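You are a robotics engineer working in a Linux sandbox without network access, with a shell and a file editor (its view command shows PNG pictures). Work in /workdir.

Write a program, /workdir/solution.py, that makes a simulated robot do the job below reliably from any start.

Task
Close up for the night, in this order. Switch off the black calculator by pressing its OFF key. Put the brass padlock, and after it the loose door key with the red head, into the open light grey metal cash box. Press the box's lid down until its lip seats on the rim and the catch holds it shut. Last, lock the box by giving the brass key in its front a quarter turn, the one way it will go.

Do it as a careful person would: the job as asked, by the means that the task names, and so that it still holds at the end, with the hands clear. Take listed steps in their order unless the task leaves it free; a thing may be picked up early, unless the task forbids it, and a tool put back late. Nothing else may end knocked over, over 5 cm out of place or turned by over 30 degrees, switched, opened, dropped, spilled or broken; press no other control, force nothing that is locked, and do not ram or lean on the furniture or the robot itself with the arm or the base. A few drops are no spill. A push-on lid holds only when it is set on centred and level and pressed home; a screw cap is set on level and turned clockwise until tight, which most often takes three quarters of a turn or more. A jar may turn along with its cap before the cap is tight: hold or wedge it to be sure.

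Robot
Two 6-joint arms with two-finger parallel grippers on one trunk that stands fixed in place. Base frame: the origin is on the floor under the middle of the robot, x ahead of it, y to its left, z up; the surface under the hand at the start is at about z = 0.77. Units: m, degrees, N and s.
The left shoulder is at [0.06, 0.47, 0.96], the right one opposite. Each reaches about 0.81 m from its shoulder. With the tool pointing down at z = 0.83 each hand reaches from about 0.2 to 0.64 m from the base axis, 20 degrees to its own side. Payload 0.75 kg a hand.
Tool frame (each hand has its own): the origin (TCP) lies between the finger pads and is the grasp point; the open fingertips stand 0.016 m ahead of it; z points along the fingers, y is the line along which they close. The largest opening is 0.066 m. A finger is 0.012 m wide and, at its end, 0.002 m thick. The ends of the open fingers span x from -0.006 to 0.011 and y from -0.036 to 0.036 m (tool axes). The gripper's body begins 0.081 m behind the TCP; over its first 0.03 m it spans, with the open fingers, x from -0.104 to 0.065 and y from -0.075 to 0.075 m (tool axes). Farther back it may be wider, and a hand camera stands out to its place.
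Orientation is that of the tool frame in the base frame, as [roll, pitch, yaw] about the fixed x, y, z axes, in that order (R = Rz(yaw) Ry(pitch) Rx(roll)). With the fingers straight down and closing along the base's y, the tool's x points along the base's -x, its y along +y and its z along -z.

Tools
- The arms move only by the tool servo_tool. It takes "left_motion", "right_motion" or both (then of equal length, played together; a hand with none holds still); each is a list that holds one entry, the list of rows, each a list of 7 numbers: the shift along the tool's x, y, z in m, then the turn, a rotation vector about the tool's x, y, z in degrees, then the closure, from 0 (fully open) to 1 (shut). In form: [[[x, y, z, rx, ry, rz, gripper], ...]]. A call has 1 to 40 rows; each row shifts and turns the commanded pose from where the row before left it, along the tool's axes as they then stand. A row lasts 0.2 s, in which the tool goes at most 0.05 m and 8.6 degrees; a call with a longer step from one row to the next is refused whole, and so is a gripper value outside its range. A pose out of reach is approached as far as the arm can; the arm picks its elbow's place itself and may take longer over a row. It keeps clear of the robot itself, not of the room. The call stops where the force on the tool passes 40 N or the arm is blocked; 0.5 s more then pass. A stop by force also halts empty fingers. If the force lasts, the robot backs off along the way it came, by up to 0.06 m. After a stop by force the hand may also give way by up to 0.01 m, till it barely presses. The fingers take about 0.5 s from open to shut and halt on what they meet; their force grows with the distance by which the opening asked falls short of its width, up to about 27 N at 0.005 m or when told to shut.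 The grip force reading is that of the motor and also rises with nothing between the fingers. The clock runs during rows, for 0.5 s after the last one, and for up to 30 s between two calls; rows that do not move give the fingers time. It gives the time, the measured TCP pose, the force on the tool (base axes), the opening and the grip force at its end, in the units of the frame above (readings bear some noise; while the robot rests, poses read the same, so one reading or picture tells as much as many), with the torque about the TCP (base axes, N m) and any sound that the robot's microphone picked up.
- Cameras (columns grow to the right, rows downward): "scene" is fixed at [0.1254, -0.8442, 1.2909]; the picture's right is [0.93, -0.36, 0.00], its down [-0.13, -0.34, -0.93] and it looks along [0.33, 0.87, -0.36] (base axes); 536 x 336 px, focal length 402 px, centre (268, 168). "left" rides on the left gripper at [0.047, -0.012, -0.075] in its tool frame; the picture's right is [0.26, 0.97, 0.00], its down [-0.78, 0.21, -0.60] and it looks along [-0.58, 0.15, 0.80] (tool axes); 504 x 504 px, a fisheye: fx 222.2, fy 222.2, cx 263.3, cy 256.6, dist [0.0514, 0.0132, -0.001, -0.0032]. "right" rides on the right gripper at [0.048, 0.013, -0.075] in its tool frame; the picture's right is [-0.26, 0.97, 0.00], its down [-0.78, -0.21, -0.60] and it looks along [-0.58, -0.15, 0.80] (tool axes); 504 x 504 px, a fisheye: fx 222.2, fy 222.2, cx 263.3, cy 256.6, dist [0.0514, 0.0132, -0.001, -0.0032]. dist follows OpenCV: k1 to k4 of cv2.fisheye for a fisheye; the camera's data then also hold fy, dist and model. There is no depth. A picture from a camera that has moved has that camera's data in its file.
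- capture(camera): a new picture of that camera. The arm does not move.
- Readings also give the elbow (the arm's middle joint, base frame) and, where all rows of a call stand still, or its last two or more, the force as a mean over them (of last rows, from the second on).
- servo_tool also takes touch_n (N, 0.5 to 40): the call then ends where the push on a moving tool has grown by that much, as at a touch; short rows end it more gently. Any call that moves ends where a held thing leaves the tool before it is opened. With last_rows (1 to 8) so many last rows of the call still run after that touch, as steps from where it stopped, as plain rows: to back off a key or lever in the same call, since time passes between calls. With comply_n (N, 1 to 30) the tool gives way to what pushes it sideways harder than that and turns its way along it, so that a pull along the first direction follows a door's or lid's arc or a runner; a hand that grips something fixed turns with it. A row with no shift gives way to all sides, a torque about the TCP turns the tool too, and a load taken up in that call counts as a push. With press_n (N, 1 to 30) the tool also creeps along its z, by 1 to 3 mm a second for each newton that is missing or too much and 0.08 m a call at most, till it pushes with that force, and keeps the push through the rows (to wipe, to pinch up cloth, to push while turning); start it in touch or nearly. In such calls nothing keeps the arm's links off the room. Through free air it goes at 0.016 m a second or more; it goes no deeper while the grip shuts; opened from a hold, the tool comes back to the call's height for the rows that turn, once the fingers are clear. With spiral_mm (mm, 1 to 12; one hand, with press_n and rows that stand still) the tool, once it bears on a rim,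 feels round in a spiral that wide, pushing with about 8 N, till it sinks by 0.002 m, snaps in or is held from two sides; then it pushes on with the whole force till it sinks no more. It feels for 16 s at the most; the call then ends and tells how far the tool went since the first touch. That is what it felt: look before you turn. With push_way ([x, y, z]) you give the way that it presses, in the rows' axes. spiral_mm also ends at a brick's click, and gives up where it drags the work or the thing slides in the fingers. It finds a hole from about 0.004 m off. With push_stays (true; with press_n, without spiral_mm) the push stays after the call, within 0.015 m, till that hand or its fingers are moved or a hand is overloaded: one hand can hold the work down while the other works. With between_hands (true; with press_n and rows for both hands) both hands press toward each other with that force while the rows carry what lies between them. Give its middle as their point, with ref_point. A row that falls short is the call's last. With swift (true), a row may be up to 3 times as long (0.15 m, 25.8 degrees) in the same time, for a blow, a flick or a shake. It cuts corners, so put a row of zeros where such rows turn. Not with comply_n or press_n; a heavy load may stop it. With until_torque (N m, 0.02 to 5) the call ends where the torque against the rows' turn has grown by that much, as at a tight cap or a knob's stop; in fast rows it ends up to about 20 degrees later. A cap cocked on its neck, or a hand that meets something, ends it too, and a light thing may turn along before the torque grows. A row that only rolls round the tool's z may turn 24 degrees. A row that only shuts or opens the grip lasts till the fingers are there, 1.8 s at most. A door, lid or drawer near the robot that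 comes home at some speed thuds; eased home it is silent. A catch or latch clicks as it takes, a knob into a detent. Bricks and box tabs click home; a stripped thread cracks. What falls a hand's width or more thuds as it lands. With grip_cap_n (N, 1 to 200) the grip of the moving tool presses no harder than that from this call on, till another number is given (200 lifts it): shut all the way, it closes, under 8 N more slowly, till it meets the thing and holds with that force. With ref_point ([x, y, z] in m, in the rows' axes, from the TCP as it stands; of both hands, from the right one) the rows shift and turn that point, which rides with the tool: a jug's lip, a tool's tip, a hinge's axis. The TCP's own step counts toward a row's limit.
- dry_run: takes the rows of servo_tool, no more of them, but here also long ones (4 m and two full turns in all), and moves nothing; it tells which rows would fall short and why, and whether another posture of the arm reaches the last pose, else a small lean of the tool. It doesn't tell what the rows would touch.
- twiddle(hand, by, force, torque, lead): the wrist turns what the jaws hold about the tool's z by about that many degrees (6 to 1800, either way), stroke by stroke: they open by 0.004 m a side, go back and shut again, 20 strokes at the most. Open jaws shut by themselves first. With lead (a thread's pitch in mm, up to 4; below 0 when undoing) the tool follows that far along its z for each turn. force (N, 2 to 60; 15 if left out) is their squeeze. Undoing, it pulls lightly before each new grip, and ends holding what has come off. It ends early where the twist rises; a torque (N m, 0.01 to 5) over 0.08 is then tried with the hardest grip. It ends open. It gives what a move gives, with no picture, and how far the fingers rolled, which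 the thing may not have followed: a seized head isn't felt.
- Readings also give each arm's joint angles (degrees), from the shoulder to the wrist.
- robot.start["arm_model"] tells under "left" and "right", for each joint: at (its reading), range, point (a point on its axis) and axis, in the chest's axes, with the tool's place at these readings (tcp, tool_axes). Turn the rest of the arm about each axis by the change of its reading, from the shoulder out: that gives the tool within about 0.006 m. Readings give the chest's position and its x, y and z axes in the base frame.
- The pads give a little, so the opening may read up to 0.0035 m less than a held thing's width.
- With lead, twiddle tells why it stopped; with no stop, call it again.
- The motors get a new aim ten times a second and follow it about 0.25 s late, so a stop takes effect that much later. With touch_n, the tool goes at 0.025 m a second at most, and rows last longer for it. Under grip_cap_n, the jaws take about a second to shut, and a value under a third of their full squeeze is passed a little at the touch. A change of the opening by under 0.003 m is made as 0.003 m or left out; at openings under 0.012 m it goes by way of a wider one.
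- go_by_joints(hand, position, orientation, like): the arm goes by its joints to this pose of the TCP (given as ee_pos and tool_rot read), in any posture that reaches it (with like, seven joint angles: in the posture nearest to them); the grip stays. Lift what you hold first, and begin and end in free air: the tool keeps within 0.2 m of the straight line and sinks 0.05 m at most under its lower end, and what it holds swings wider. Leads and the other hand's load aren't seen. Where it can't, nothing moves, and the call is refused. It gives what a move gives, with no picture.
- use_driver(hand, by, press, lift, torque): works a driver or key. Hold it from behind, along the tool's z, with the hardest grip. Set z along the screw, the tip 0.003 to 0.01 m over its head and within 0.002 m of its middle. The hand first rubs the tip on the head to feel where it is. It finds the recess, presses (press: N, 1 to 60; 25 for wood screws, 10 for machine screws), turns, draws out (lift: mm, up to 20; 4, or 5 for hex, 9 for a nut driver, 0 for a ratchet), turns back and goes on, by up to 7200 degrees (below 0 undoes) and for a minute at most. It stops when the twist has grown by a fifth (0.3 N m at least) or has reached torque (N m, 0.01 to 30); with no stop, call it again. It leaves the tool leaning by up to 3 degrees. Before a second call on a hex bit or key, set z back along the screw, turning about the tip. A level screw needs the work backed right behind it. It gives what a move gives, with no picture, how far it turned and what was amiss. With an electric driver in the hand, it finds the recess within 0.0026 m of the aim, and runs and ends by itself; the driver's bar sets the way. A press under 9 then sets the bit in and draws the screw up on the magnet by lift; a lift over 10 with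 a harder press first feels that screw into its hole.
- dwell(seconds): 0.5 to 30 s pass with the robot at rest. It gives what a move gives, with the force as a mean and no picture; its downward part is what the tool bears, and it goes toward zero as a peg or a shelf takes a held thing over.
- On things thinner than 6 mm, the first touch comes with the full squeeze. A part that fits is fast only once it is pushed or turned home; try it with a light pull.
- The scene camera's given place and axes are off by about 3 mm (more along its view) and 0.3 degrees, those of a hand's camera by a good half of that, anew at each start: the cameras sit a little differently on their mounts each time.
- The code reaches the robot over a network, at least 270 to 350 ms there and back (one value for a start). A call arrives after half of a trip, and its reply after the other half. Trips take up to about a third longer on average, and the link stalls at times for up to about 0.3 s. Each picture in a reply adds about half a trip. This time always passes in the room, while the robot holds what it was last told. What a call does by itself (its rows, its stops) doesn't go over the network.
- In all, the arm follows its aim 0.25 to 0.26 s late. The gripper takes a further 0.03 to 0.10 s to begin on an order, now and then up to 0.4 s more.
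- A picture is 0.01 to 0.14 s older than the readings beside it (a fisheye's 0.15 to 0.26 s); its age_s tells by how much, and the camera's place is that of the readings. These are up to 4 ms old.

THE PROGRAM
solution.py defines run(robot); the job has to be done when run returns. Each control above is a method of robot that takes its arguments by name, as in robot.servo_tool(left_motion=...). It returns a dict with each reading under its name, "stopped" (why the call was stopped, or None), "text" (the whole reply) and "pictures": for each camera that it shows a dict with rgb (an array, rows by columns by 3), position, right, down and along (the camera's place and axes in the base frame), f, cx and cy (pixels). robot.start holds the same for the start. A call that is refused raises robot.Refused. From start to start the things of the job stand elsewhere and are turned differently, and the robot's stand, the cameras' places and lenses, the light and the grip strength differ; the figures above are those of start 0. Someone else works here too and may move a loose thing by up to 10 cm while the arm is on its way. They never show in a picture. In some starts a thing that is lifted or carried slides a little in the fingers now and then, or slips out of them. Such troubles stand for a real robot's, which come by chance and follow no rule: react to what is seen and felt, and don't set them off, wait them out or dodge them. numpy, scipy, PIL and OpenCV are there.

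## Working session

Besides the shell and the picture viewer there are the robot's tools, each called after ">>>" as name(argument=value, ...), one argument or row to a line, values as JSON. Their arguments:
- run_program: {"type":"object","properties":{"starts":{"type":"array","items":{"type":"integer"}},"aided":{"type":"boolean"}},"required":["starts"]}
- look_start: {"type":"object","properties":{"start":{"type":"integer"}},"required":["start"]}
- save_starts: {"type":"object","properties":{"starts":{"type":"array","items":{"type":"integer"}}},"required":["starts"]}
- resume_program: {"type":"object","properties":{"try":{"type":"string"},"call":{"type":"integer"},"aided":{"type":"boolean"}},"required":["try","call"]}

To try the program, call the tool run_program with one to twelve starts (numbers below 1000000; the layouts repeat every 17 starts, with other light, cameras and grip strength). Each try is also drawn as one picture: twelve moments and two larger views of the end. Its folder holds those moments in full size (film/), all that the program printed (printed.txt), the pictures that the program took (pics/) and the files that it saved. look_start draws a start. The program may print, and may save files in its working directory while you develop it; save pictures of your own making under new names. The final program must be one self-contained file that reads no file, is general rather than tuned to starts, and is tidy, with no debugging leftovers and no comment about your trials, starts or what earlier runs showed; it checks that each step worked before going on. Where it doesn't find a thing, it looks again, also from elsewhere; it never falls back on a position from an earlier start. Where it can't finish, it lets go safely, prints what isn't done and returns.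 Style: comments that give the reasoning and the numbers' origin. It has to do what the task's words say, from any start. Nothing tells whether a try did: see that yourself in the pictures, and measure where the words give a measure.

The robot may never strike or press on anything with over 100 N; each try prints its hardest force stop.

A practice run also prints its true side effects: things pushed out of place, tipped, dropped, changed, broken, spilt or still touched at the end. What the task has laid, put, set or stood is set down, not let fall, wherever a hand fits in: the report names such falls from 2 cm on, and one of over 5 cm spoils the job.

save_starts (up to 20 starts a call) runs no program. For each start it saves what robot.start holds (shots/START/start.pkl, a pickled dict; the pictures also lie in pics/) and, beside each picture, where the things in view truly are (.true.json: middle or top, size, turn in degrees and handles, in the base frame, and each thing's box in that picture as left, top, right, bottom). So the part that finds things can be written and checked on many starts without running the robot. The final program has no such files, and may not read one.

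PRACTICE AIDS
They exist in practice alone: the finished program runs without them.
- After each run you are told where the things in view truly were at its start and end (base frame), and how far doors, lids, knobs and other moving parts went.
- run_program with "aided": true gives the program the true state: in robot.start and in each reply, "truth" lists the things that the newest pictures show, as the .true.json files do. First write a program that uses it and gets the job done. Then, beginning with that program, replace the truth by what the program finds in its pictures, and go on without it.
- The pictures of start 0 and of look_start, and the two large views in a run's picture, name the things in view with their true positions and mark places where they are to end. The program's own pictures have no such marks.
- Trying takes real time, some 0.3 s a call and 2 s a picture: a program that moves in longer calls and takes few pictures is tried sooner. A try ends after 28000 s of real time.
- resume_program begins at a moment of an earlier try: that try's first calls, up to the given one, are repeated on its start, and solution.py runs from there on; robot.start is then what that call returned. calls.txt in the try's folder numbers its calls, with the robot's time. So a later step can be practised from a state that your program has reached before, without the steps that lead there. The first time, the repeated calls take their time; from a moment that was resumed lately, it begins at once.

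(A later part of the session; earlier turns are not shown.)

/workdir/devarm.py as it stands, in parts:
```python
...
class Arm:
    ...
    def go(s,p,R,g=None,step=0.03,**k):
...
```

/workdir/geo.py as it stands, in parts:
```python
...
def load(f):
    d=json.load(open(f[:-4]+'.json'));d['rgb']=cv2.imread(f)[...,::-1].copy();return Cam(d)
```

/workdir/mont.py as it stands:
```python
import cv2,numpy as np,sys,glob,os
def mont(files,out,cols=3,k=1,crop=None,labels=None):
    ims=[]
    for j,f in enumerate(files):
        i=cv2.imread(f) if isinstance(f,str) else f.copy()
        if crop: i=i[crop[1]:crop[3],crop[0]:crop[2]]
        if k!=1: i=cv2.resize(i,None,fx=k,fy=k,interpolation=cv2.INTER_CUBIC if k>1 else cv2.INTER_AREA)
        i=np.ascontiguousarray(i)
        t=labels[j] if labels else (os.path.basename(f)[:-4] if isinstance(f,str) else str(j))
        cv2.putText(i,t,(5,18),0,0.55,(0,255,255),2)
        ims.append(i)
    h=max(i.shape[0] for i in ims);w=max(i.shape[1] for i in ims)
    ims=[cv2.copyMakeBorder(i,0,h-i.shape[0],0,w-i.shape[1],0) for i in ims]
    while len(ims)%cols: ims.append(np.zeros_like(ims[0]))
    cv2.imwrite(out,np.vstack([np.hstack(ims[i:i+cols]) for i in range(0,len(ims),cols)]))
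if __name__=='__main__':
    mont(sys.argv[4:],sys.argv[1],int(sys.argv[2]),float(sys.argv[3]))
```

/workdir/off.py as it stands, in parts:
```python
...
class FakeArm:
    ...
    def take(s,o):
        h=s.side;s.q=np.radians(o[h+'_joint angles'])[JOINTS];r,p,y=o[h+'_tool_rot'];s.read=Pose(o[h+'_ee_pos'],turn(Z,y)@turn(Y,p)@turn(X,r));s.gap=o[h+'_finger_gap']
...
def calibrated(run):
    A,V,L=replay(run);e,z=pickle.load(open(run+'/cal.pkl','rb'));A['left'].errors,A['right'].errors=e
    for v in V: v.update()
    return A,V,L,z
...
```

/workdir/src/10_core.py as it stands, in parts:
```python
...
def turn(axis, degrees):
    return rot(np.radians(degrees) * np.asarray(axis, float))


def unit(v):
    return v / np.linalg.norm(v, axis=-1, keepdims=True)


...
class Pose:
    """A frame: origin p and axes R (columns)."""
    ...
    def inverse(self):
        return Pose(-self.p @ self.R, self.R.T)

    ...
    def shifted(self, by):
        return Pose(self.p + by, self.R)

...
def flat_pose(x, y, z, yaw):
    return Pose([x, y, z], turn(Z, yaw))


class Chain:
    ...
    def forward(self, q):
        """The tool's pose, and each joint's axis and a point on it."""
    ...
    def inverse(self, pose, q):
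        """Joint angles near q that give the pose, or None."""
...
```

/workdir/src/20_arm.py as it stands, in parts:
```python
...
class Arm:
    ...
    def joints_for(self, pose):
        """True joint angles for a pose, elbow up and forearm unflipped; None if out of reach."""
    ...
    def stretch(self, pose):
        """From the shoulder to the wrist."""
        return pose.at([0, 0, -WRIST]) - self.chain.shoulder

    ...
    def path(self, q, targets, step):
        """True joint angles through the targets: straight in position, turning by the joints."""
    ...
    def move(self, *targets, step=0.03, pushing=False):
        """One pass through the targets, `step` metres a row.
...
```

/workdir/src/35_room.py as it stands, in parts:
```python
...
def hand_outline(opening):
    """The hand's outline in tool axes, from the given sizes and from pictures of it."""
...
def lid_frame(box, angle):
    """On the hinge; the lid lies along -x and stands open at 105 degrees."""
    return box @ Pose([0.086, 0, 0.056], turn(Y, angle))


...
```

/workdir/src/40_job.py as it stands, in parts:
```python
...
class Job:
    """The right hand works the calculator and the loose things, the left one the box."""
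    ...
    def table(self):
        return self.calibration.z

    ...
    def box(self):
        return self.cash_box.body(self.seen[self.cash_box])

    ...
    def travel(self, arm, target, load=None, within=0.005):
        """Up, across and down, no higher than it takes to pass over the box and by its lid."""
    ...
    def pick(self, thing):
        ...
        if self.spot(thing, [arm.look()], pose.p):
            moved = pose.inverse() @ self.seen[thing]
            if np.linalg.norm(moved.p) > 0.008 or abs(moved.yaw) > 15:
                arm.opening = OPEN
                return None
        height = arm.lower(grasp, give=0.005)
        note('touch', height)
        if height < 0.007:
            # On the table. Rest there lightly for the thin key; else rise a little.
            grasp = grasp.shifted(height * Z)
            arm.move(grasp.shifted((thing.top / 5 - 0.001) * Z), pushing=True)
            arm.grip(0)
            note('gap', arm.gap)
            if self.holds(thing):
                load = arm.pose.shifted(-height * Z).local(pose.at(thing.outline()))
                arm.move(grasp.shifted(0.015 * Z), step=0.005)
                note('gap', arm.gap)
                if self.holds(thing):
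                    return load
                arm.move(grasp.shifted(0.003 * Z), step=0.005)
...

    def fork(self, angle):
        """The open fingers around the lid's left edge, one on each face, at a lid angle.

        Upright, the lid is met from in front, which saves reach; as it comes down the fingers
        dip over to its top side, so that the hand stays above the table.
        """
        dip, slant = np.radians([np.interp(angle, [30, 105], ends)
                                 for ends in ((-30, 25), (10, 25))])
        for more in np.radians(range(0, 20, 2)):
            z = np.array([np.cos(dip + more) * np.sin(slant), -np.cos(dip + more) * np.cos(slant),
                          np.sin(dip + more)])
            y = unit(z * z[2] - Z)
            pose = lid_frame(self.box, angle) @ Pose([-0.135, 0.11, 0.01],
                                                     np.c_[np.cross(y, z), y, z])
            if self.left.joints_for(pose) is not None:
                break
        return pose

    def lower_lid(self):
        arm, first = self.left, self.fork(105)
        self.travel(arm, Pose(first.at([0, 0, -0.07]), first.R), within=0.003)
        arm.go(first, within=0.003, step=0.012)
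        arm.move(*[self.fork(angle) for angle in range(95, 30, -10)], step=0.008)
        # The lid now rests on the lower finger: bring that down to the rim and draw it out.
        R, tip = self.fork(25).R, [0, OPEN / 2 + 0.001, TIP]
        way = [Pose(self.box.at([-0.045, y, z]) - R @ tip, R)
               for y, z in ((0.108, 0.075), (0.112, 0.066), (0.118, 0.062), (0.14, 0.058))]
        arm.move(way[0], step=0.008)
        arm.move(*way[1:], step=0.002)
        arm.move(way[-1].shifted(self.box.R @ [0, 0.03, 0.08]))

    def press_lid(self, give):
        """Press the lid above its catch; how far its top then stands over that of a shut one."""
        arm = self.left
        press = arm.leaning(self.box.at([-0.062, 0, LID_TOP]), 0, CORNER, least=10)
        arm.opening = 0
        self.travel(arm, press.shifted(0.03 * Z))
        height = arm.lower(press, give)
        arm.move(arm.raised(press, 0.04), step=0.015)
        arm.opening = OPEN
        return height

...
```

View /workdir/runs/011_start17/film.png

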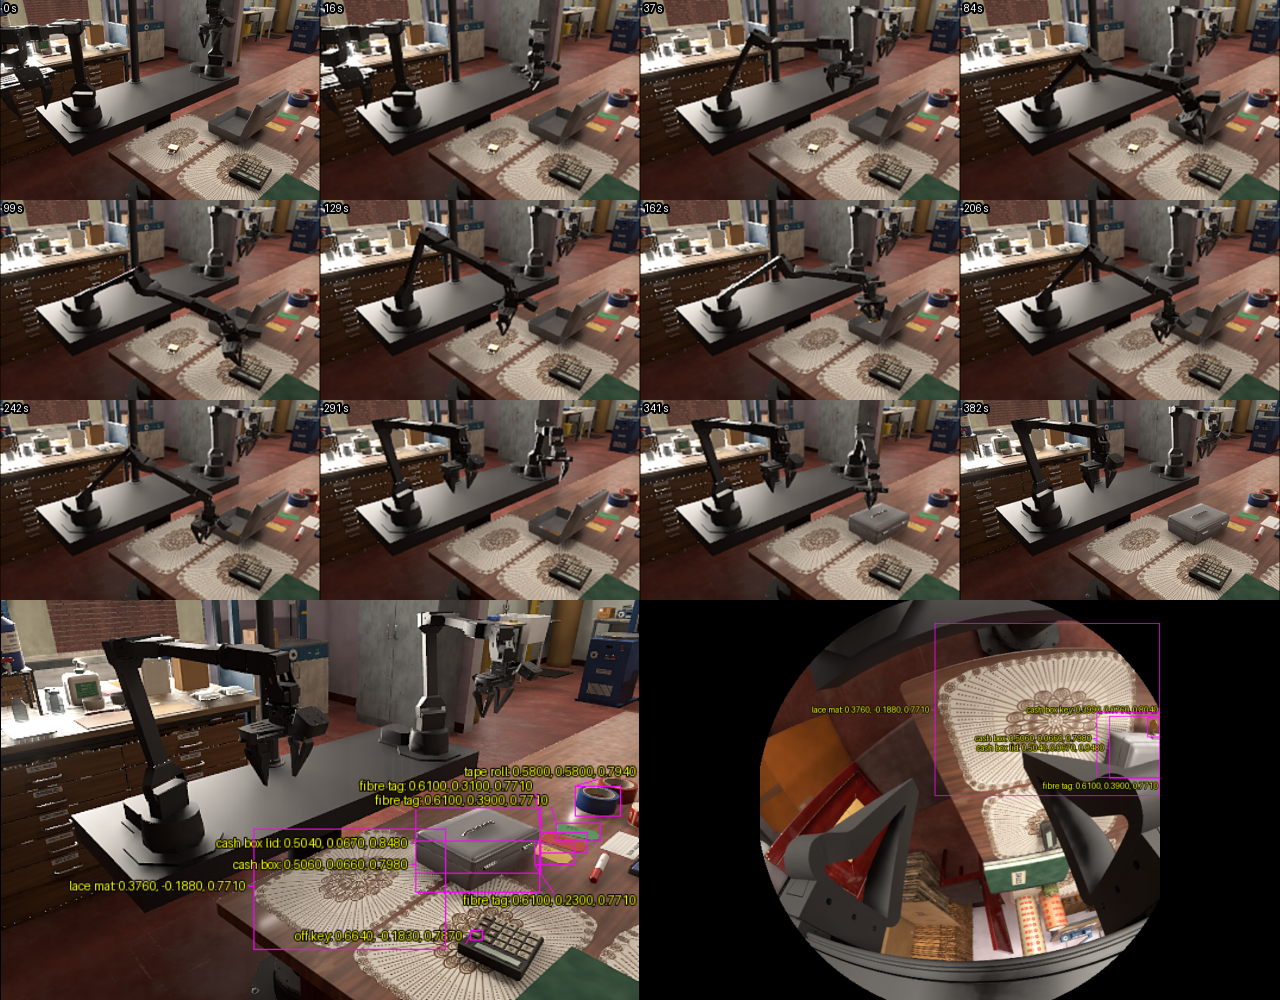

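```bash
cd /workdir && cat > tr.py <<'E'
"""python3 tr.py run first last side: calibrated tip path"""
from off import *
def trace(run,a,b,h,off=(.0025,0,.016)):
    L=pickle.load(open(run+'/log.pkl','rb'));A=FakeArm(L[0][2],h);e,z=pickle.load(open(run+'/cal.pkl','rb'));e=e[h=='right']
    for i in range(a,min(b+1,len(L))):
        n,k,o=L[i]
        if 'right_ee_pos' in o:
            A.take(o);P=A.chain.forward(A.q+e[:6])[0]@A.chain.forward(A.q)[0].inverse()@A.read
            print(i,n[:5],len(list(k.values())[0][0]) if n[0]=='s' else '',((P.at(off)-[0,0,z])*1000).round(1),'z',P.R[:,2].round(2),'y',P.R[:,1].round(2),'F',o[h+'_ft_force'],o[h+'_finger_gap'],o.get('heard') or '',(o.get('stopped') or '')[:80])
        elif o.get('truth'): print(i,[(t['name'],t['centre'],t.get('yaw',t.get('now'))) for t in o['truth'] if 'centre' in t and t['name'] in('cash box','door key','padlock','cash box key')])
if __name__=='__main__': trace('runs/'+sys.argv[1],int(sys.argv[2]),int(sys.argv[3]),sys.argv[4])
E
python3 tr.py 011_start17 93 107 right; python3 tr.py 011_start17 124 131 right; python3 tr.py 011_start17 151 162 left
```

```text
93 [('padlock', [0.529, -0.005, 0.783], 178.0), ('door key', [0.479, -0.14, 0.772], 3.0), ('cash box key', [0.393, 0.07, 0.804], 90.0), ('cash box', [0.5, 0.07, 0.798], -90.0)]
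94 servo 1 [ 467.7 -140.4   22. ] z [ 0. -0. -1.] y [-0.03  1.   -0.  ] F [-16.7, -12.8, 1.4] 0.0419  
95 servo 1 [ 467.9 -140.4   17.6] z [ 0. -0. -1.] y [-0.02  1.   -0.  ] F [-2.9, -2.2, 2.6] 0.0419  
96 servo 1 [ 466.  -139.9   14.7] z [-0.01  0.   -1.  ] y [-0.03  1.    0.  ] F [-2.3, -1.2, 4.5] 0.0419  
97 servo 1 [ 467.3 -140.1   12.8] z [ 0.  0. -1.] y [-0.03  1.    0.  ] F [4.8, 3.4, 5.0] 0.0419  
98 servo 1 [ 467.3 -141.6    9.8] z [ 0. -0. -1.] y [-0.02  1.   -0.  ] F [5.0, 3.2, 4.4] 0.0419  
99 servo 1 [ 468.2 -140.4    7.5] z [ 0. -0. -1.] y [-0.02  1.   -0.  ] F [-5.9, -5.5, 3.7] 0.0419  
100 servo 1 [ 466.4 -140.     5.2] z [-0.  0. -1.] y [-0.03  1.    0.  ] F [3.7, 3.0, 5.0] 0.0419  
101 servo 1 [ 465.7 -141.4    1.8] z [-0. -0. -1.] y [-0.02  1.   -0.  ] F [-16.6, -13.8, 4.2] 0.0419  
102 servo 1 [ 465.9 -141.3    1.7] z [-0. -0. -1.] y [-0.03  1.   -0.  ] F [-14.1, -11.0, 8.4] 0.0418  
103 servo 1 [ 467.9 -139.6    1.3] z [ 0.  0. -1.] y [-0.03  1.    0.  ] F [1.3, 2.2, 14.1] 0.0422  
104 servo 1 [ 467.7 -140.     2.4] z [ 0.  0. -1.] y [-0.03  1.    0.  ] F [-5.6, -4.0, -6.4] 0.0419  
105 servo 2 [ 469.  -139.3    4.2] z [ 0.  0. -1.] y [-0.03  1.    0.  ] F [8.1, 7.4, -4.8] 0.0  
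106 servo 2 [ 469.2 -139.2    4.6] z [ 0.01  0.   -1.  ] y [-0.03  1.    0.  ] F [0.0, -0.3, -4.3] 0.0419  
107 servo 3 [ 467.4 -140.7   40.1] z [-0. -0. -1.] y [-0.03  1.   -0.  ] F [-2.5, -1.3, -8.6] 0.0419  
124 servo 1 [ 470.1 -140.3    3.4] z [ 0.  0. -1.] y [-0.06  1.    0.  ] F [3.1, 4.8, 5.0] 0.0419  
125 servo 1 [ 470.6 -139.9    1.4] z [ 0.  0. -1.] y [-0.06  1.    0.  ] F [-17.3, -13.8, 4.1] 0.0421  
126 servo 1 [ 471.1 -139.6    1.4] z [ 0.  0. -1.] y [-0.05  1.    0.  ] F [6.1, 5.9, 10.3] 0.0422  
127 servo 1 [ 471.2 -139.7    1.3] z [ 0.  0. -1.] y [-0.05  1.    0.  ] F [7.7, 6.2, 14.2] 0.0421  
128 servo 1 [ 471.1 -139.7    1.4] z [ 0.  0. -1.] y [-0.04  1.    0.  ] F [8.5, 6.3, -5.5] 0.0419  
129 servo 2 [ 471.1 -139.8    1.8] z [ 0.  0. -1.] y [-0.04  1.    0.  ] F [8.5, 7.6, -0.9] 0.0219  
130 servo 4 [ 469.5 -141.5   14.8] z [-0. -0. -1.] y [-0.04  1.   -0.  ] F [5.2, 4.6, -7.6] 0.0219  
131 servo 32 [479.4  16.5  83.1] z [ 0.17  0.21 -0.96] y [-0.16 -0.96 -0.24] F [-21.2, -25.5, -2.2] 0.0218  
151 [('padlock', [0.53, -0.005, 0.783], 178.0), ('door key', [0.463, 0.021, 0.777], 172.0), ('cash box key', [0.393, 0.071, 0.804], 90.0), ('cash box', [0.5, 0.07, 0.798], -90.0)]
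152 servo 33 [622.2 220.5 208.2] z [ 0.29 -0.83 -0.48] y [-0.93 -0.36  0.06] F [-1.6, 1.0, 4.0] 0.0659  
153 servo 1 [619.8 218.9 210.5] z [ 0.29 -0.83 -0.48] y [-0.93 -0.36  0.07] F [22.8, -2.1, -2.9] 0.0659  
154 servo 6 [638.7 162.3 181.6] z [ 0.29 -0.83 -0.48] y [-0.93 -0.35  0.06] F [-20.0, 6.4, 1.7] 0.0659  
155 servo 1 [640.4 160.4 177. ] z [ 0.29 -0.83 -0.48] y [-0.93 -0.36  0.06] F [-20.1, 6.7, 1.0] 0.0659  
156 servo 22 [478.1 162.7 132.5] z [-0.15 -0.87 -0.46] y [-0.58  0.46 -0.68] F [17.4, -3.3, -8.4] 0.0659  
157 servo 4 [471.8 162.2 101. ] z [-0.1  -0.85 -0.52] y [-0.43  0.51 -0.75] F [11.5, -0.3, -4.5] 0.0659  
158 servo 21 [470.6 190.   83.9] z [-0.1  -0.85 -0.51] y [-0.45  0.5  -0.75] F [13.3, -4.1, -7.6] 0.0659 click 
159 servo 3 [474.7 220.7 169.7] z [-0.09 -0.85 -0.51] y [-0.42  0.5  -0.76] F [-1.6, -0.7, -8.3] 0.0659  
160 servo 17 [446.4  68.3 227.8] z [ 0.14 -0.15 -0.98] y [ 0.72  0.69 -0.  ] F [-17.0, 18.4, -7.2] 0.0659  
161 dwell  [446.8  67.6 228. ] z [ 0.15 -0.15 -0.98] y [ 0.72  0.69 -0.  ] F [-15.0, 17.7, -6.8] 0.0659  
162 [('padlock', [0.528, -0.007, 0.783], 173.0), ('door key', [0.464, 0.025, 0.777], 167.0), ('cash box key', [0.398, 0.08, 0.804], 90.0), ('cash box', [0.505, 0.071, 0.798], -95.0)]
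```

```bash
cd /workdir && python3 - <<'E'
s=open('src/40_job.py').read()
s=s.replace('''            # On the table. Rest there lightly for the thin key; else rise a little.
            grasp = grasp.shifted(height * Z)
            arm.move(grasp.shifted((thing.top / 5 - 0.001) * Z), pushing=True)
''','''            # On the table, not on the thing. They stay pressed to it, or they miss a thin key.
            grasp = grasp.shifted(height * Z)
''')
open('src/40_job.py','w').write(s)
E
cp solution.py whole.py
cat >> dev.py <<'E'
def note(*a): print(*[round(float(x),4) if isinstance(x,(float,np.floating)) else x for x in a])
def job_at(robot,run):
    L=pickle.load(open('/workdir/runs/%s/log.pkl'%run,'rb'))
    robot.start={**L[0][2],**robot.start};robot.log[0]=('start',{},robot.start)
    j=Job(robot);c=pickle.load(open('/workdir/runs/%s/cal.pkl'%run,'rb'));pickle.dump(c,open('cal.pkl','wb'))
    (j.left.errors,j.right.errors),j.calibration.z=c
    return j
def tr(robot,*names,cam='left'):
    return [(t['centre'][:2],t.get('yaw',t.get('now')),t.get('tilt')) if t['name']=='cash box' else t['now'] for t in robot.capture(camera=cam)['truth'] if t['name'] in names and 'centre' in t]
E
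cat > solution.py <<'E'
import sys;sys.path.insert(0,'/workdir')
from dev import *
@wrap_run
def run(robot):
    j=job_at(robot,'011_start17');arm=j.left
    j.seen[j.cash_box]=flat_pose(.3929,.0709,.8066,-1.5)
    first=j.fork(105)
    show=lambda t:print(t,tr(robot,'cash box','cash box lid'),robot.log[-2][2]['left_ft_force'])
    j.travel(arm, Pose(first.at([0, 0, -0.07]), first.R), within=0.003);show('pre')
    arm.go(first, within=0.003, step=0.012);show('in')
    for a in range(95,30,-10): arm.move(j.fork(a),step=.008);show(a)
    R, tip = j.fork(25).R, [0, OPEN / 2 + 0.001, TIP]
    for y, z in ((0.108, 0.075), (0.112, 0.066), (0.118, 0.062), (0.14, 0.058)):
        arm.move(Pose(j.box.at([-0.045, y, z]) - R @ tip, R),step=.003);show((y,z))
E
```

```text
(no output)
```

>>> resume_program(
  try="011_start17",
  call=150,
  aided=true,
)

```text
start 17: the program ran to its end; ended at 328 s after 28 calls; force stops 0; side effects: none; picture: runs/012_start17/film.png
truly, at the start (base frame, m): off key middle [0.665, -0.183, 0.787], slid to -0.0 (shut 0.0, open 0.002); padlock middle [0.421, -0.281, 0.779], turned -155.0 degrees; cash box top [0.5, 0.07, 0.775], turned -90.0 degrees; door key middle [0.476, -0.142, 0.772], turned 3.0 degrees; cash box lid middle [0.63, 0.071, 0.905], turned to 105.0 degrees (shut 0.0, open 105.0); cash box key middle [0.393, 0.07, 0.804], turned to 90.0 degrees (shut 0.0, open 90.0); cash box middle [0.5, 0.07, 0.798], turned -90.0 degrees
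truly, at the end (base frame, m): off key middle [0.664, -0.183, 0.787], slid to -0.0 (shut 0.0, open 0.002); cash box lid middle [0.502, 0.073, 0.848], turned to -0.0 degrees (shut 0.0, open 105.0); cash box key middle [0.397, 0.082, 0.804], turned to 90.0 degrees (shut 0.0, open 90.0); cash box middle [0.504, 0.073, 0.798], turned -95.0 degrees; fibre tag middle [0.61, 0.23, 0.771], turned -90.0 degrees; fibre tag middle [0.61, 0.31, 0.771], turned -82.0 degrees; fibre tag middle [0.61, 0.39, 0.771], turned -74.0 degrees; marker pen middle [0.72, 0.24, 0.779], turned -80.0 degrees; delivery card middle [0.72, 0.41, 0.771], turned -90.0 degrees; lace mat middle [0.376, -0.187, 0.771], turned -88.0 degrees; ink pad middle [0.84, 0.33, 0.778], turned -90.0 degrees; clear key middle [0.655, -0.12, 0.787], slid to -0.0 (shut 0.0, open 0.002); eyelet box middle [0.85, 0.21, 0.795], turned -90.0 degrees; equals key middle [0.676, -0.117, 0.787], slid to -0.0 (shut 0.0, open 0.002); point key middle [0.697, -0.114, 0.787], slid to -0.0 (shut 0.0, open 0.002); tape roll middle [0.58, 0.58, 0.794], turned -90.0 degrees
truly, parts that move: off key slides from 0 (shut) to 2 (open) mm: -0 at the start, -0 to 2 on the way, -0 at the end; cash box lid turns from 0 (shut) to 105 (open) degrees: 105 at the start, -0 to 105 on the way, -0 at the end; cash box key turns from 0 (shut) to 90 (open) degrees: 90 at the start, 90 to 90 on the way, 90 at the end; clear key slides from 0 (shut) to 2 (open) mm: -0 at the start, -0 to -0 on the way, -0 at the end; equals key slides from 0 (shut) to 2 (open) mm: -0 at the start, -0 to -0 on the way, -0 at the end; minus key slides from 0 (shut) to 2 (open) mm: -0 at the start, -0 to -0 on the way, -0 at the end; point key slides from 0 (shut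) to 2 (open) mm: -0 at the start, -0 to -0 on the way, -0 at the end; plus key slides from 0 (shut) to 2 (open) mm: -0 at the start, -0 to -0 on the way, -0 at the end
pre [105.0, ([0.5, 0.07], -90.0, 1)] [0.3, -1.4, -8.4]
in [105.0, ([0.5, 0.07], -90.0, 1)] [-20.8, 6.0, 0.3]
95 [101.7, ([0.5, 0.07], -90.0, 1)] [21.6, -6.8, -4.3]
85 [92.3, ([0.5, 0.07], -90.0, 1)] [19.7, -5.0, -4.5]
75 [82.6, ([0.5, 0.07], -90.0, 1)] [19.7, -5.4, -5.9]
65 [56.8, ([0.5, 0.071], -90.0, 0)] [18.7, -4.6, -6.2]
55 [47.0, ([0.5, 0.072], -91.0, 1)] [17.3, -6.2, -7.4]
45 [37.4, ([0.501, 0.072], -91.0, 0)] [17.6, -4.6, -8.5]
35 [27.4, ([0.501, 0.073], -93.0, 0)] [17.2, -4.6, -9.8]
(0.108, 0.075) [14.0, ([0.503, 0.072], -94.0, 0)] [10.1, 0.2, -3.4]
(0.112, 0.066) [10.1, ([0.503, 0.072], -94.0, 0)] [2.3, 0.5, 4.1]
(0.118, 0.062) [6.7, ([0.503, 0.072], -94.0, 0)] [-7.3, -0.6, 1.5]
(0.14, 0.058) [-0.0, ([0.504, 0.073], -95.0, 1)] [15.1, -4.8, -8.2]
```

```bash
cd /workdir && python3 - <<'E'
s=open('src/40_job.py').read()
a=s.index("    def fork(");b=s.index("    def press_lid(")
s=s[:a]+'''    def fork(self, angle):
        """The open fingers around the lid's left edge, the lower one at the lip of a lid that
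        stands at this angle.

        An upright lid is met from in front, which saves reach. As it comes down the fingers dip
        to its top side, which keeps the hand off the table. They roll about the lip without
        sliding on it, or they would drag the light box along.
        """
        dip = np.interp(angle, [20, 58, 97], [-27, 0, 25])
        for dip in np.radians(dip + np.arange(0, 20, 2)):
            z = turn(Z, np.interp(angle, [20, 97], [10, 25])) @ [0, -np.cos(dip), np.sin(dip)]
            y = unit(z * z[2] - Z)
            R = np.c_[np.cross(y, z), y, z]
            depth = 0.02 + 0.06 * max(np.tan(dip), 0)   # so that both fingers overlap the lid
            pose = lid_frame(self.box, angle) @ Pose(
                [-0.135, 0.125, 0] - R @ [0, OPEN / 2, TIP - depth], R)
            if self.left.joints_for(pose) is not None:
                break
        return pose

    def lower_lid(self):
        """One finger tips the lid over; the other catches it and lets it down onto the rim."""
        arm, first, last = self.left, self.fork(97), self.fork(8)
        self.travel(arm, Pose(first.at([0, 0, -0.07]), first.R), within=0.003)
        arm.go(first, within=0.004, step=0.012)
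        arm.move(*[self.fork(angle) for angle in range(90, 15, -8)], step=0.008)
        arm.go(last, within=0.002, step=0.005)
        arm.move(last.shifted(self.box.R @ [0, 0.035, 0]), step=0.002)
        arm.move(last.shifted(self.box.R @ [0, 0.06, 0.08]))

'''+s[b:]
open('src/40_job.py','w').write(s)
E
cat > /tmp/a.py <<'E'
from off import *
A,V,L,z=calibrated('runs/008_start17')
class R: start=L[0][2]
j=Job(R);l=j.left
for b in((.5,.12),(.55,.07),(.5,-.03)):
    j.seen[j.cash_box]=flat_pose(b[0]-.108,b[1],.77+.0345,0)
    for a in (97,82,66,50,34,18,8):
        p=j.fork(a);q=l.joints_for(p);print(b,a,round(float(np.linalg.norm(l.stretch(p))),3),None if q is None else np.degrees(q).round(0),'low',round(p.at(hand_outline(OPEN))[:,2].min()-.77,3))
E
python3 -c "exec(open('/tmp/a.py').read())"
cat > solution.py <<'E'
import sys;sys.path.insert(0,'/workdir')
from dev import *
@wrap_run
def run(robot):
    j=job_at(robot,'011_start17');arm=j.left
    j.seen[j.cash_box]=flat_pose(.3929,.0709,.8066,-1.5)
    def mv(*t,**k): Arm.move(arm,*t,**k);print(len(t),tr(robot,'cash box','cash box lid'),robot.log[-2][2]['left_ft_force'],robot.log[-2][2].get('heard'))
    arm.move=mv
    j.lower_lid()
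E
```

```text
(0.5, 0.12) 97 0.521 [ 8. 40. 73. 75. 52. 76.] low 0.109
(0.5, 0.12) 82 0.49 [ 7. 36. 83. 85. 59. 53.] low 0.105
(0.5, 0.12) 66 0.465 [ 5. 33. 91. 87. 67. 33.] low 0.101
(0.5, 0.12) 50 0.45 [ 5. 32. 95. 84. 72. 15.] low 0.1
(0.5, 0.12) 34 0.436 [ 7. 31. 99. 78. 71. -0.] low 0.103
(0.5, 0.12) 18 0.415 [  9.  29. 105.  74.  64. -17.] low 0.085
(0.5, 0.12) 8 0.387 [ 10.  28. 112.  82.  59. -35.] low 0.062
(0.55, 0.07) 97 0.579 [13. 54. 46. 65. 53. 93.] low 0.109
(0.55, 0.07) 82 0.547 [11. 47. 62. 80. 56. 65.] low 0.105
(0.55, 0.07) 66 0.521 [10. 43. 72. 85. 63. 42.] low 0.101
(0.55, 0.07) 50 0.506 [10. 41. 78. 83. 69. 25.] low 0.1
(0.55, 0.07) 34 0.494 [12. 39. 82. 78. 69.  9.] low 0.103
(0.55, 0.07) 18 0.474 [14. 37. 88. 73. 63. -7.] low 0.085
(0.55, 0.07) 8 0.447 [ 15.  36.  96.  81.  57. -25.] low 0.062
(0.5, -0.03) 97 0.562 [24. 50. 55. 67. 41. 93.] low 0.109
(0.5, -0.03) 82 0.529 [23. 43. 70. 86. 44. 62.] low 0.105
(0.5, -0.03) 66 0.502 [23. 39. 79. 93. 52. 39.] low 0.101
(0.5, -0.03) 50 0.487 [23. 38. 84. 91. 57. 22.] low 0.1
(0.5, -0.03) 34 0.478 [25. 37. 87. 85. 58.  8.] low 0.103
(0.5, -0.03) 18 0.463 [28. 36. 91. 80. 51. -6.] low 0.085
(0.5, -0.03) 8 0.439 [ 30.  35.  98.  91.  46. -25.] low 0.062
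```

>>> resume_program(
  try="011_start17",
  call=150,
  aided=true,
)

```text
start 17: the program ran to its end; ended at 320 s after 14 calls; force stops 0; side effects: none; picture: runs/013_start17/film.png
truly, at the start (base frame, m): off key middle [0.665, -0.183, 0.787], slid to -0.0 (shut 0.0, open 0.002); padlock middle [0.421, -0.281, 0.779], turned -155.0 degrees; cash box top [0.5, 0.07, 0.775], turned -90.0 degrees; door key middle [0.476, -0.142, 0.772], turned 3.0 degrees; cash box lid middle [0.63, 0.071, 0.905], turned to 105.0 degrees (shut 0.0, open 105.0); cash box key middle [0.393, 0.07, 0.804], turned to 90.0 degrees (shut 0.0, open 90.0); cash box middle [0.5, 0.07, 0.798], turned -90.0 degrees
truly, at the end (base frame, m): off key middle [0.664, -0.183, 0.787], slid to -0.0 (shut 0.0, open 0.002); cash box lid middle [0.499, 0.074, 0.848], turned to -0.0 degrees (shut 0.0, open 105.0); cash box key middle [0.394, 0.078, 0.804], turned to 90.0 degrees (shut 0.0, open 90.0); fibre tag middle [0.61, 0.23, 0.771], turned -90.0 degrees; cash box middle [0.501, 0.073, 0.798], turned -93.0 degrees; fibre tag middle [0.61, 0.31, 0.771], turned -82.0 degrees; fibre tag middle [0.61, 0.39, 0.771], turned -74.0 degrees; marker pen middle [0.72, 0.24, 0.779], turned -80.0 degrees; lace mat middle [0.376, -0.187, 0.771], turned -88.0 degrees; delivery card middle [0.72, 0.41, 0.771], turned -90.0 degrees; tape roll middle [0.58, 0.58, 0.794], turned -90.0 degrees; ink pad middle [0.84, 0.33, 0.778], turned -90.0 degrees; eyelet box middle [0.85, 0.21, 0.795], turned -90.0 degrees; clear key middle [0.655, -0.12, 0.787], slid to -0.0 (shut 0.0, open 0.002); sticker roll middle [0.71, 0.57, 0.795], turned -90.0 degrees; equals key middle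 [0.676, -0.117, 0.787], slid to -0.0 (shut 0.0, open 0.002)
truly, parts that move: off key slides from 0 (shut) to 2 (open) mm: -0 at the start, -0 to -0 on the way, -0 at the end; cash box lid turns from 0 (shut) to 105 (open) degrees: 105 at the start, -0 to 105 on the way, -0 at the end; cash box key turns from 0 (shut) to 90 (open) degrees: 90 at the start, 90 to 90 on the way, 90 at the end; clear key slides from 0 (shut) to 2 (open) mm: -0 at the start, -0 to -0 on the way, -0 at the end; equals key slides from 0 (shut) to 2 (open) mm: -0 at the start, -0 to -0 on the way, -0 at the end; minus key slides from 0 (shut) to 2 (open) mm: -0 at the start, -0 to -0 on the way, -0 at the end; point key slides from 0 (shut) to 2 (open) mm: -0 at the start, -0 to -0 on the way, -0 at the end; plus key slides from 0 (shut) to 2 (open) mm: -0 at the start, -0 to -0 on the way, -0 at the end
3 [105.0, ([0.5, 0.07], -90.0, 1)] [4.6, 0.4, 4.7] None
1 [105.0, ([0.5, 0.07], -90.0, 1)] [21.9, -3.7, -2.4] None
1 [105.0, ([0.5, 0.07], -90.0, 1)] [-20.4, 6.9, 1.1] None
10 [15.3, ([0.501, 0.072], -92.0, 0)] [15.8, -3.4, -11.8] None
1 [7.5, ([0.501, 0.072], -92.0, 0)] [15.0, -3.2, -10.8] None
1 [-0.0, ([0.501, 0.073], -93.0, 1)] [13.7, -4.8, -8.4] click
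1 [-0.0, ([0.501, 0.073], -93.0, 1)] [-1.4, -0.9, -8.6] None
```

```bash
cd /workdir; ls; wc -l src/*.py; cat src/10_core.py
```

```text
__pycache__
cal0.pkl
dev.py
devarm.py
fric.py
geo.py
kin.py
mont.py
off.py
pics
reg.py
runs
shots
solution.py
src
start0
tr.py
v
whole.py
  324 src/10_core.py
  181 src/20_arm.py
  206 src/30_things.py
   43 src/35_room.py
  343 src/40_job.py
 1097 total
import cv2
import numpy as np
from scipy.optimize import least_squares, minimize

TABLE_Z = 0.77          # given height of the table; the calibration refines it
JOINTS = [0, 1, 3, 4, 5, 6]     # the third of the seven joint readings is a dummy
WRIST = 0.20            # wrist centre to TCP, from the arm model
TIP = 0.016             # the fingertips stand this far ahead of the TCP
OPEN = 0.066            # largest opening
DOWN = np.diag([-1.0, 1.0, -1.0])   # fingers down, closing along the base's y
X, Y, Z = np.eye(3)


class Failed(Exception):
    """A step could not be done; the text says why."""


# ------------------------------------------------------------------ geometry

def rot(vector):
    """Rotation matrix of a rotation vector in radians."""
    return cv2.Rodrigues(np.asarray(vector, float))[0]


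def rotvec(matrix):
    """Rotation vector in radians; unlike cv2.Rodrigues, exact for tiny turns too."""
    v = 0.5 * np.array([matrix[2, 1] - matrix[1, 2], matrix[0, 2] - matrix[2, 0],
                        matrix[1, 0] - matrix[0, 1]])
    sine, cosine = np.linalg.norm(v), 0.5 * (np.trace(matrix) - 1)
    if cosine < -0.99:
        return cv2.Rodrigues(matrix)[0].ravel()
    return v * (np.arctan2(sine, cosine) / sine if sine > 1e-9 else 1.0)


def turn(axis, degrees):
    return rot(np.radians(degrees) * np.asarray(axis, float))


def unit(v):
    return v / np.linalg.norm(v, axis=-1, keepdims=True)


def heading(v):
    return float(np.degrees(np.arctan2(v[1], v[0])))


def wrap(degrees):
    return (degrees + 180.0) % 360.0 - 180.0


def square_up(matrix):
    """The rotation nearest to a matrix of rounded axes."""
    u, _, v = np.linalg.svd(np.asarray(matrix, float))
    return u @ v


class Pose:
    """A frame: origin p and axes R (columns)."""

    def __init__(self, p, R):
        self.p, self.R = np.asarray(p, float), np.asarray(R, float)

    def __matmul__(self, other):
        return Pose(self.at(other.p), self.R @ other.R)

    def inverse(self):
        return Pose(-self.p @ self.R, self.R.T)

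    def at(self, local):
        return self.p + np.asarray(local, float) @ self.R.T

    def local(self, point):
        return (np.asarray(point, float) - self.p) @ self.R

    def shifted(self, by):
        return Pose(self.p + by, self.R)

    @property
    def yaw(self):
        return heading(self.R[:, 0])


def flat_pose(x, y, z, yaw):
    return Pose([x, y, z], turn(Z, yaw))


class Chain:
    """Kinematics of one arm from the robot's arm model; joint angles in radians."""

    def __init__(self, model, chest):
        self.zero = np.radians(model["at"])[JOINTS]
        self.limits = np.radians(model["range"])[JOINTS]
        self.points = chest.at(np.array(model["point"])[JOINTS])
        self.axes = unit(np.array(model["axis"])[JOINTS] @ chest.R.T)
        self.tool = chest @ Pose(model["tcp"], square_up(np.transpose(model["tool_axes"])))
        self.shoulder = self.points[1]

    def forward(self, q):
        """The tool's pose, and each joint's axis and a point on it."""
        moved, axes, points = Pose(np.zeros(3), np.eye(3)), [], []
        for axis, point, angle in zip(self.axes, self.points, q - self.zero):
            axes.append(moved.R @ axis)
            points.append(moved.at(point))
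            R = rot(axis * angle)
            moved = moved @ Pose(point - R @ point, R)
        return moved @ self.tool, np.array(axes), np.array(points)

    def inverse(self, pose, q):
        """Joint angles near q that give the pose, or None."""
        for _ in range(40):
            tool, axes, points = self.forward(q)
            error = np.r_[pose.p - tool.p, rotvec(pose.R @ tool.R.T)]
            if np.abs(error).max() < 1e-5:
                return q
            J = np.vstack([np.cross(axes, tool.p - points).T, axes.T])
            step = np.linalg.solve(J.T @ J + 1e-6 * np.eye(6), J.T @ error)
            q = q + step * min(1.0, 0.3 / np.abs(step).max())
        return None


# ------------------------------------------------------------------- cameras

class View:
    """A hand camera's picture. Its pose follows the arm's calibration."""

    def __init__(self, picture, arm):
        self.rgb, self.arm, self.q = np.asarray(picture["rgb"]), arm, arm.q.copy()
        self.f = np.array([picture["f"], picture.get("fy", picture["f"])])
        self.centre = np.array([picture["cx"], picture["cy"]])
        self.dist = np.asarray(picture["dist"], float)
        axes = square_up(np.transpose([picture["right"], picture["down"], picture["along"]]))
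        read = Pose(picture["position"], axes)
        self.on_tool = arm.chain.forward(self.q)[0].inverse() @ read
        self.pose = read
        self.free = self._not_gripper(arm.read, arm.gap)
        self.update()

    def update(self):
        """Place the camera by the present calibration, and note how it depends on that."""
        tool, axes, points = self.arm.chain.forward(self.q + self.arm.errors[:6])
        mount = self.arm.errors[6:]
        self.pose = tool @ Pose(self.on_tool.p + mount[:3], rot(mount[3:]) @ self.on_tool.R)
        self.sensitivity = np.zeros((6, 12))
        self.sensitivity[:, :6] = np.vstack([np.cross(axes, self.pose.p - points).T, axes.T])
        self.sensitivity[:3, 6:9] = self.sensitivity[3:, 9:] = tool.R

    def _stretch(self, angle):
        a2, k = np.minimum(angle, 1.5) ** 2, self.dist
        return 1 + a2 * (k[0] + a2 * (k[1] + a2 * (k[2] + a2 * k[3])))

    def project(self, points):
        c = self.pose.local(points)
        r = np.hypot(c[..., 0], c[..., 1]) + 1e-12
        angle = np.arctan2(r, c[..., 2])
        return c[..., :2] * (angle * self._stretch(angle) / r)[..., None] * self.f + self.centre

    def _not_gripper(self, tool, gap):
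        """Mask of the pixels that show the room: inside the lens's circle, off the hand."""
        free = np.zeros(self.rgb.shape[:2], np.uint8)
        cv2.circle(free, tuple(int(c) for c in self.centre), int(1.18 * self.f[0]), 255, -1)
        # A finger's hull in tool axes, traced from its outline: (x range, y range, z).
        sections = [((-0.008, 0.009), (-0.002, 0.005), 0.019),
                    ((-0.012, 0.017), (-0.002, 0.040), -0.040),
                    ((-0.018, 0.020), (-0.003, 0.040), -0.082)]
        share = np.linspace(0, 1, 6)[:, None, None, None]
        for side in (-1, 1):
            hull = np.array([[x, side * (gap / 2 + y), z]
                             for xs, ys, z in sections for x in xs for y in ys])
            dense = (hull[:, None] * share + hull[None] * (1 - share)).reshape(-1, 3)
            outline = cv2.convexHull(self.project(tool.at(dense)).astype(np.int32))
            cv2.fillConvexPoly(free, outline, 0)
        body = self.project(tool.at([[-0.035, y, -0.058] for y in np.linspace(-0.2, 0.2, 41)]))
        body = np.vstack([body[np.argsort(body[:, 0])], [[900, 900], [-400, 900]]])
        cv2.fillPoly(free, [body.astype(np.int32)], 0)
        return free

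    def pixel_size(self, points):
        """The length that a pixel covers on a level face at these points."""
        rays = self.pose.p - points
        return (rays ** 2).sum(-1) / np.maximum(rays[..., 2], 1e-3) / self.f[0]

    def sample(self, points, image=None):
        """The picture's values at a 2-D array of 3-D points, and where they can be seen."""
        uv = self.project(points).astype(np.float32)
        image = self.rgb if image is None else image
        values = cv2.remap(image, uv[..., 0], uv[..., 1], cv2.INTER_LINEAR)
        seen = cv2.remap(self.free, uv[..., 0], uv[..., 1], cv2.INTER_NEAREST) > 0
        return values.astype(np.float32), seen


class Grid:
    """A raster on a plane: rows run along the frame's x, columns along its y."""

    def __init__(self, frame, x_range, y_range, step):
        self.frame, self.step = frame, step
        self.xs = np.arange(x_range[0], x_range[1] + step / 2, step)
        self.ys = np.arange(y_range[0], y_range[1] + step / 2, step)
        self.x, self.y = np.meshgrid(self.xs, self.ys, indexing="ij")
        self.points = frame.at(np.dstack([self.x, self.y, 0 * self.x]))

    def point(self, row, column):
        x, y = self.xs[0] + row * self.step, self.ys[0] + column * self.step
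        return self.frame.at(np.stack([x, y, 0 * x], -1))


def table_grid(z, step):
    """All of the table that the arms can work on."""
    return Grid(flat_pose(0, 0, z, 0), (0.2, 0.86), (-0.6, 0.4), step)


def blur(image, sigma):
    return cv2.GaussianBlur(np.asarray(image, np.float32), (0, 0), sigma)


# --------------------------------------------------------------- calibration

class Calibration:
    """Finds each arm's joint offsets and camera mount, and the table's height.

    The readings are degrees off, but nearly all of that is a fixed offset per joint. Patches
    of the table's pattern are matched between pictures, and the offsets are those that bring
    each patch's rays to one point of the table.
    """

    # Expected size of the errors: six joints, then the mount's shift (m) and turn.
    SPREAD = np.r_[np.radians([1.5, 0.5, 0.7, 4, 3, 3]), [0.001, 0.001, 0.002],
                   np.radians([0.15] * 3)]
    PATCH = 14          # half a patch's side in mm: large enough to be unique in lace

    def __init__(self, arms):
        self.arms, self.z = arms, TABLE_Z
        self.views, self.ties = [], []

    def _pattern(self, view, grid):
        """The table as seen from above, shading removed, where the picture is sharp enough."""
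        grey, seen = view.sample(grid.points, cv2.cvtColor(view.rgb, cv2.COLOR_RGB2GRAY))
        seen &= view.pixel_size(grid.points) < 0.0035
        grey = np.log(grey + 10)
        return (blur(grey, 1.2) - blur(grey, 6)) * seen, seen

    def _match(self, first, second, reach):
        """Rows and columns of the same patches in two patterns, at most `reach` mm apart."""
        h = self.PATCH
        both = cv2.erode((first[1] & second[1]).astype(np.uint8),
                         np.ones((2 * h + 1, 2 * h + 1), np.uint8), borderValue=0)
        corners = cv2.goodFeaturesToTrack(first[0], 120, 0.05, 16, mask=both, blockSize=15)
        padded, pairs = np.pad(second[0], reach + h), []
        for c, r in [] if corners is None else corners[:, 0].astype(int):
            s = cv2.matchTemplate(padded[r:r + 2 * (reach + h) + 1, c:c + 2 * (reach + h) + 1],
                                  first[0][r - h:r + h + 1, c - h:c + h + 1], cv2.TM_CCOEFF_NORMED)
            _, best, _, (j, i) = cv2.minMaxLoc(s)
            if best > 0.6 and 0 < i < 2 * reach and 0 < j < 2 * reach:
                pairs.append([r, c, r + i - reach + peak(s[i - 1:i + 2, j]),
                              c + j - reach + peak(s[i, j - 1:j + 2])])
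        if len(pairs) < 12:
            return None
        pairs = np.array(pairs)
        # Lace repeats itself, and not all is flat: keep the patches that moved together.
        _, agree = cv2.estimateAffine2D(pairs[:, :2].copy(), pairs[:, 2:].copy(),
                                        ransacReprojThreshold=3)
        return pairs[agree[:, 0] > 0] if agree.sum() >= 12 else None

    def _tie(self, view, others, patterns, grid, reach):
        """Tie a view to the two others that share most of the table's pattern with it."""
        own = patterns[view]
        for other in sorted(others, key=lambda v: -np.abs(own[0][patterns[v][1]]).sum())[:2]:
            pairs = self._match(own, patterns[other], reach)
            if pairs is not None:
                self.ties.append((view, view.pose.local(grid.point(pairs[:, 0], pairs[:, 1])),
                                  other, other.pose.local(grid.point(pairs[:, 2], pairs[:, 3]))))

    def _landing(self, view, rays):
        """Where rays meet the table, and the derivative of that by the 25 unknowns."""
        d = rays @ view.pose.R.T
        d = d * ((self.z - view.pose.p[2]) / d[:, 2:])
        by_shift = np.concatenate([np.tile(np.eye(2), (len(d), 1, 1)),
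                                   (-d[:, :2] / d[:, 2:])[..., None]], 2)
        by_turn = by_shift @ np.stack([np.cross(axis, d) for axis in np.eye(3)], 2)
        J, first = np.zeros((len(d), 2, 25)), 12 * self.arms.index(view.arm)
        J[..., first:first + 12] = np.concatenate([by_shift, by_turn], 2) @ view.sensitivity
        J[..., 24] = -by_shift[..., 2]
        return (view.pose.p + d)[:, :2], J

    def _solve(self):
        """Robust Gauss-Newton, trusting far-off patches less from round to round."""
        prior = 1 / np.r_[self.SPREAD, self.SPREAD, 0.005] ** 2
        misses = [np.zeros(0)]
        for tolerance in (0.03, 0.03, 0.01, 0.005, 0.002, 0.001, 0.001, 0.001):
            state = np.r_[self.arms[0].errors, self.arms[1].errors, self.z - TABLE_Z]
            H, g, misses = np.diag(prior), prior * state, [np.zeros(0)]
            for a, rays_a, b, rays_b in self.ties:
                (pa, Ja), (pb, Jb) = self._landing(a, rays_a), self._landing(b, rays_b)
                miss = np.linalg.norm(pa - pb, axis=1)
                # A pair's patches share their errors: it counts as ten readings of 0.4 mm.
                weight = 10 / len(miss) / 0.0004 ** 2 / (1 + (miss / tolerance) ** 2) ** 2
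                H += np.einsum("n,nab,nac->bc", weight, Ja - Jb, Ja - Jb)
                g += np.einsum("n,nab,na->b", weight, Ja - Jb, pa - pb)
                misses.append(miss)
            state -= np.linalg.solve(H, g)
            self.arms[0].errors, self.arms[1].errors = state[:12], state[12:24]
            self.z = TABLE_Z + state[24]
            for view in self.views:
                view.update()
        return np.concatenate(misses)

    def fit(self, views):
        """Calibrate with these further views; True if each arm's views then agree."""
        self.views += views
        for reach in (50, 8):       # 6 degrees at 0.4 m are 42 mm; then again, straightened
            grid = table_grid(self.z, 0.001)
            patterns = {view: self._pattern(view, grid) for view in self.views}
            self.ties = []
            for view in self.views:
                self._tie(view, [v for v in self.views if v is not view], patterns, grid, reach)
            misses = self._solve()
        tied = [{v for tie in self.ties for v in tie[::2] if v.arm is arm} for arm in self.arms]
        return min(map(len, tied)) >= 3 and np.median(misses) < 0.001


def peak(three):
    """Offset of the top of the parabola through three samples from the middle one."""
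    return 0.5 * (three[2] - three[0]) / (2 * three[1] - three[0] - three[2] + 1e-9)
```

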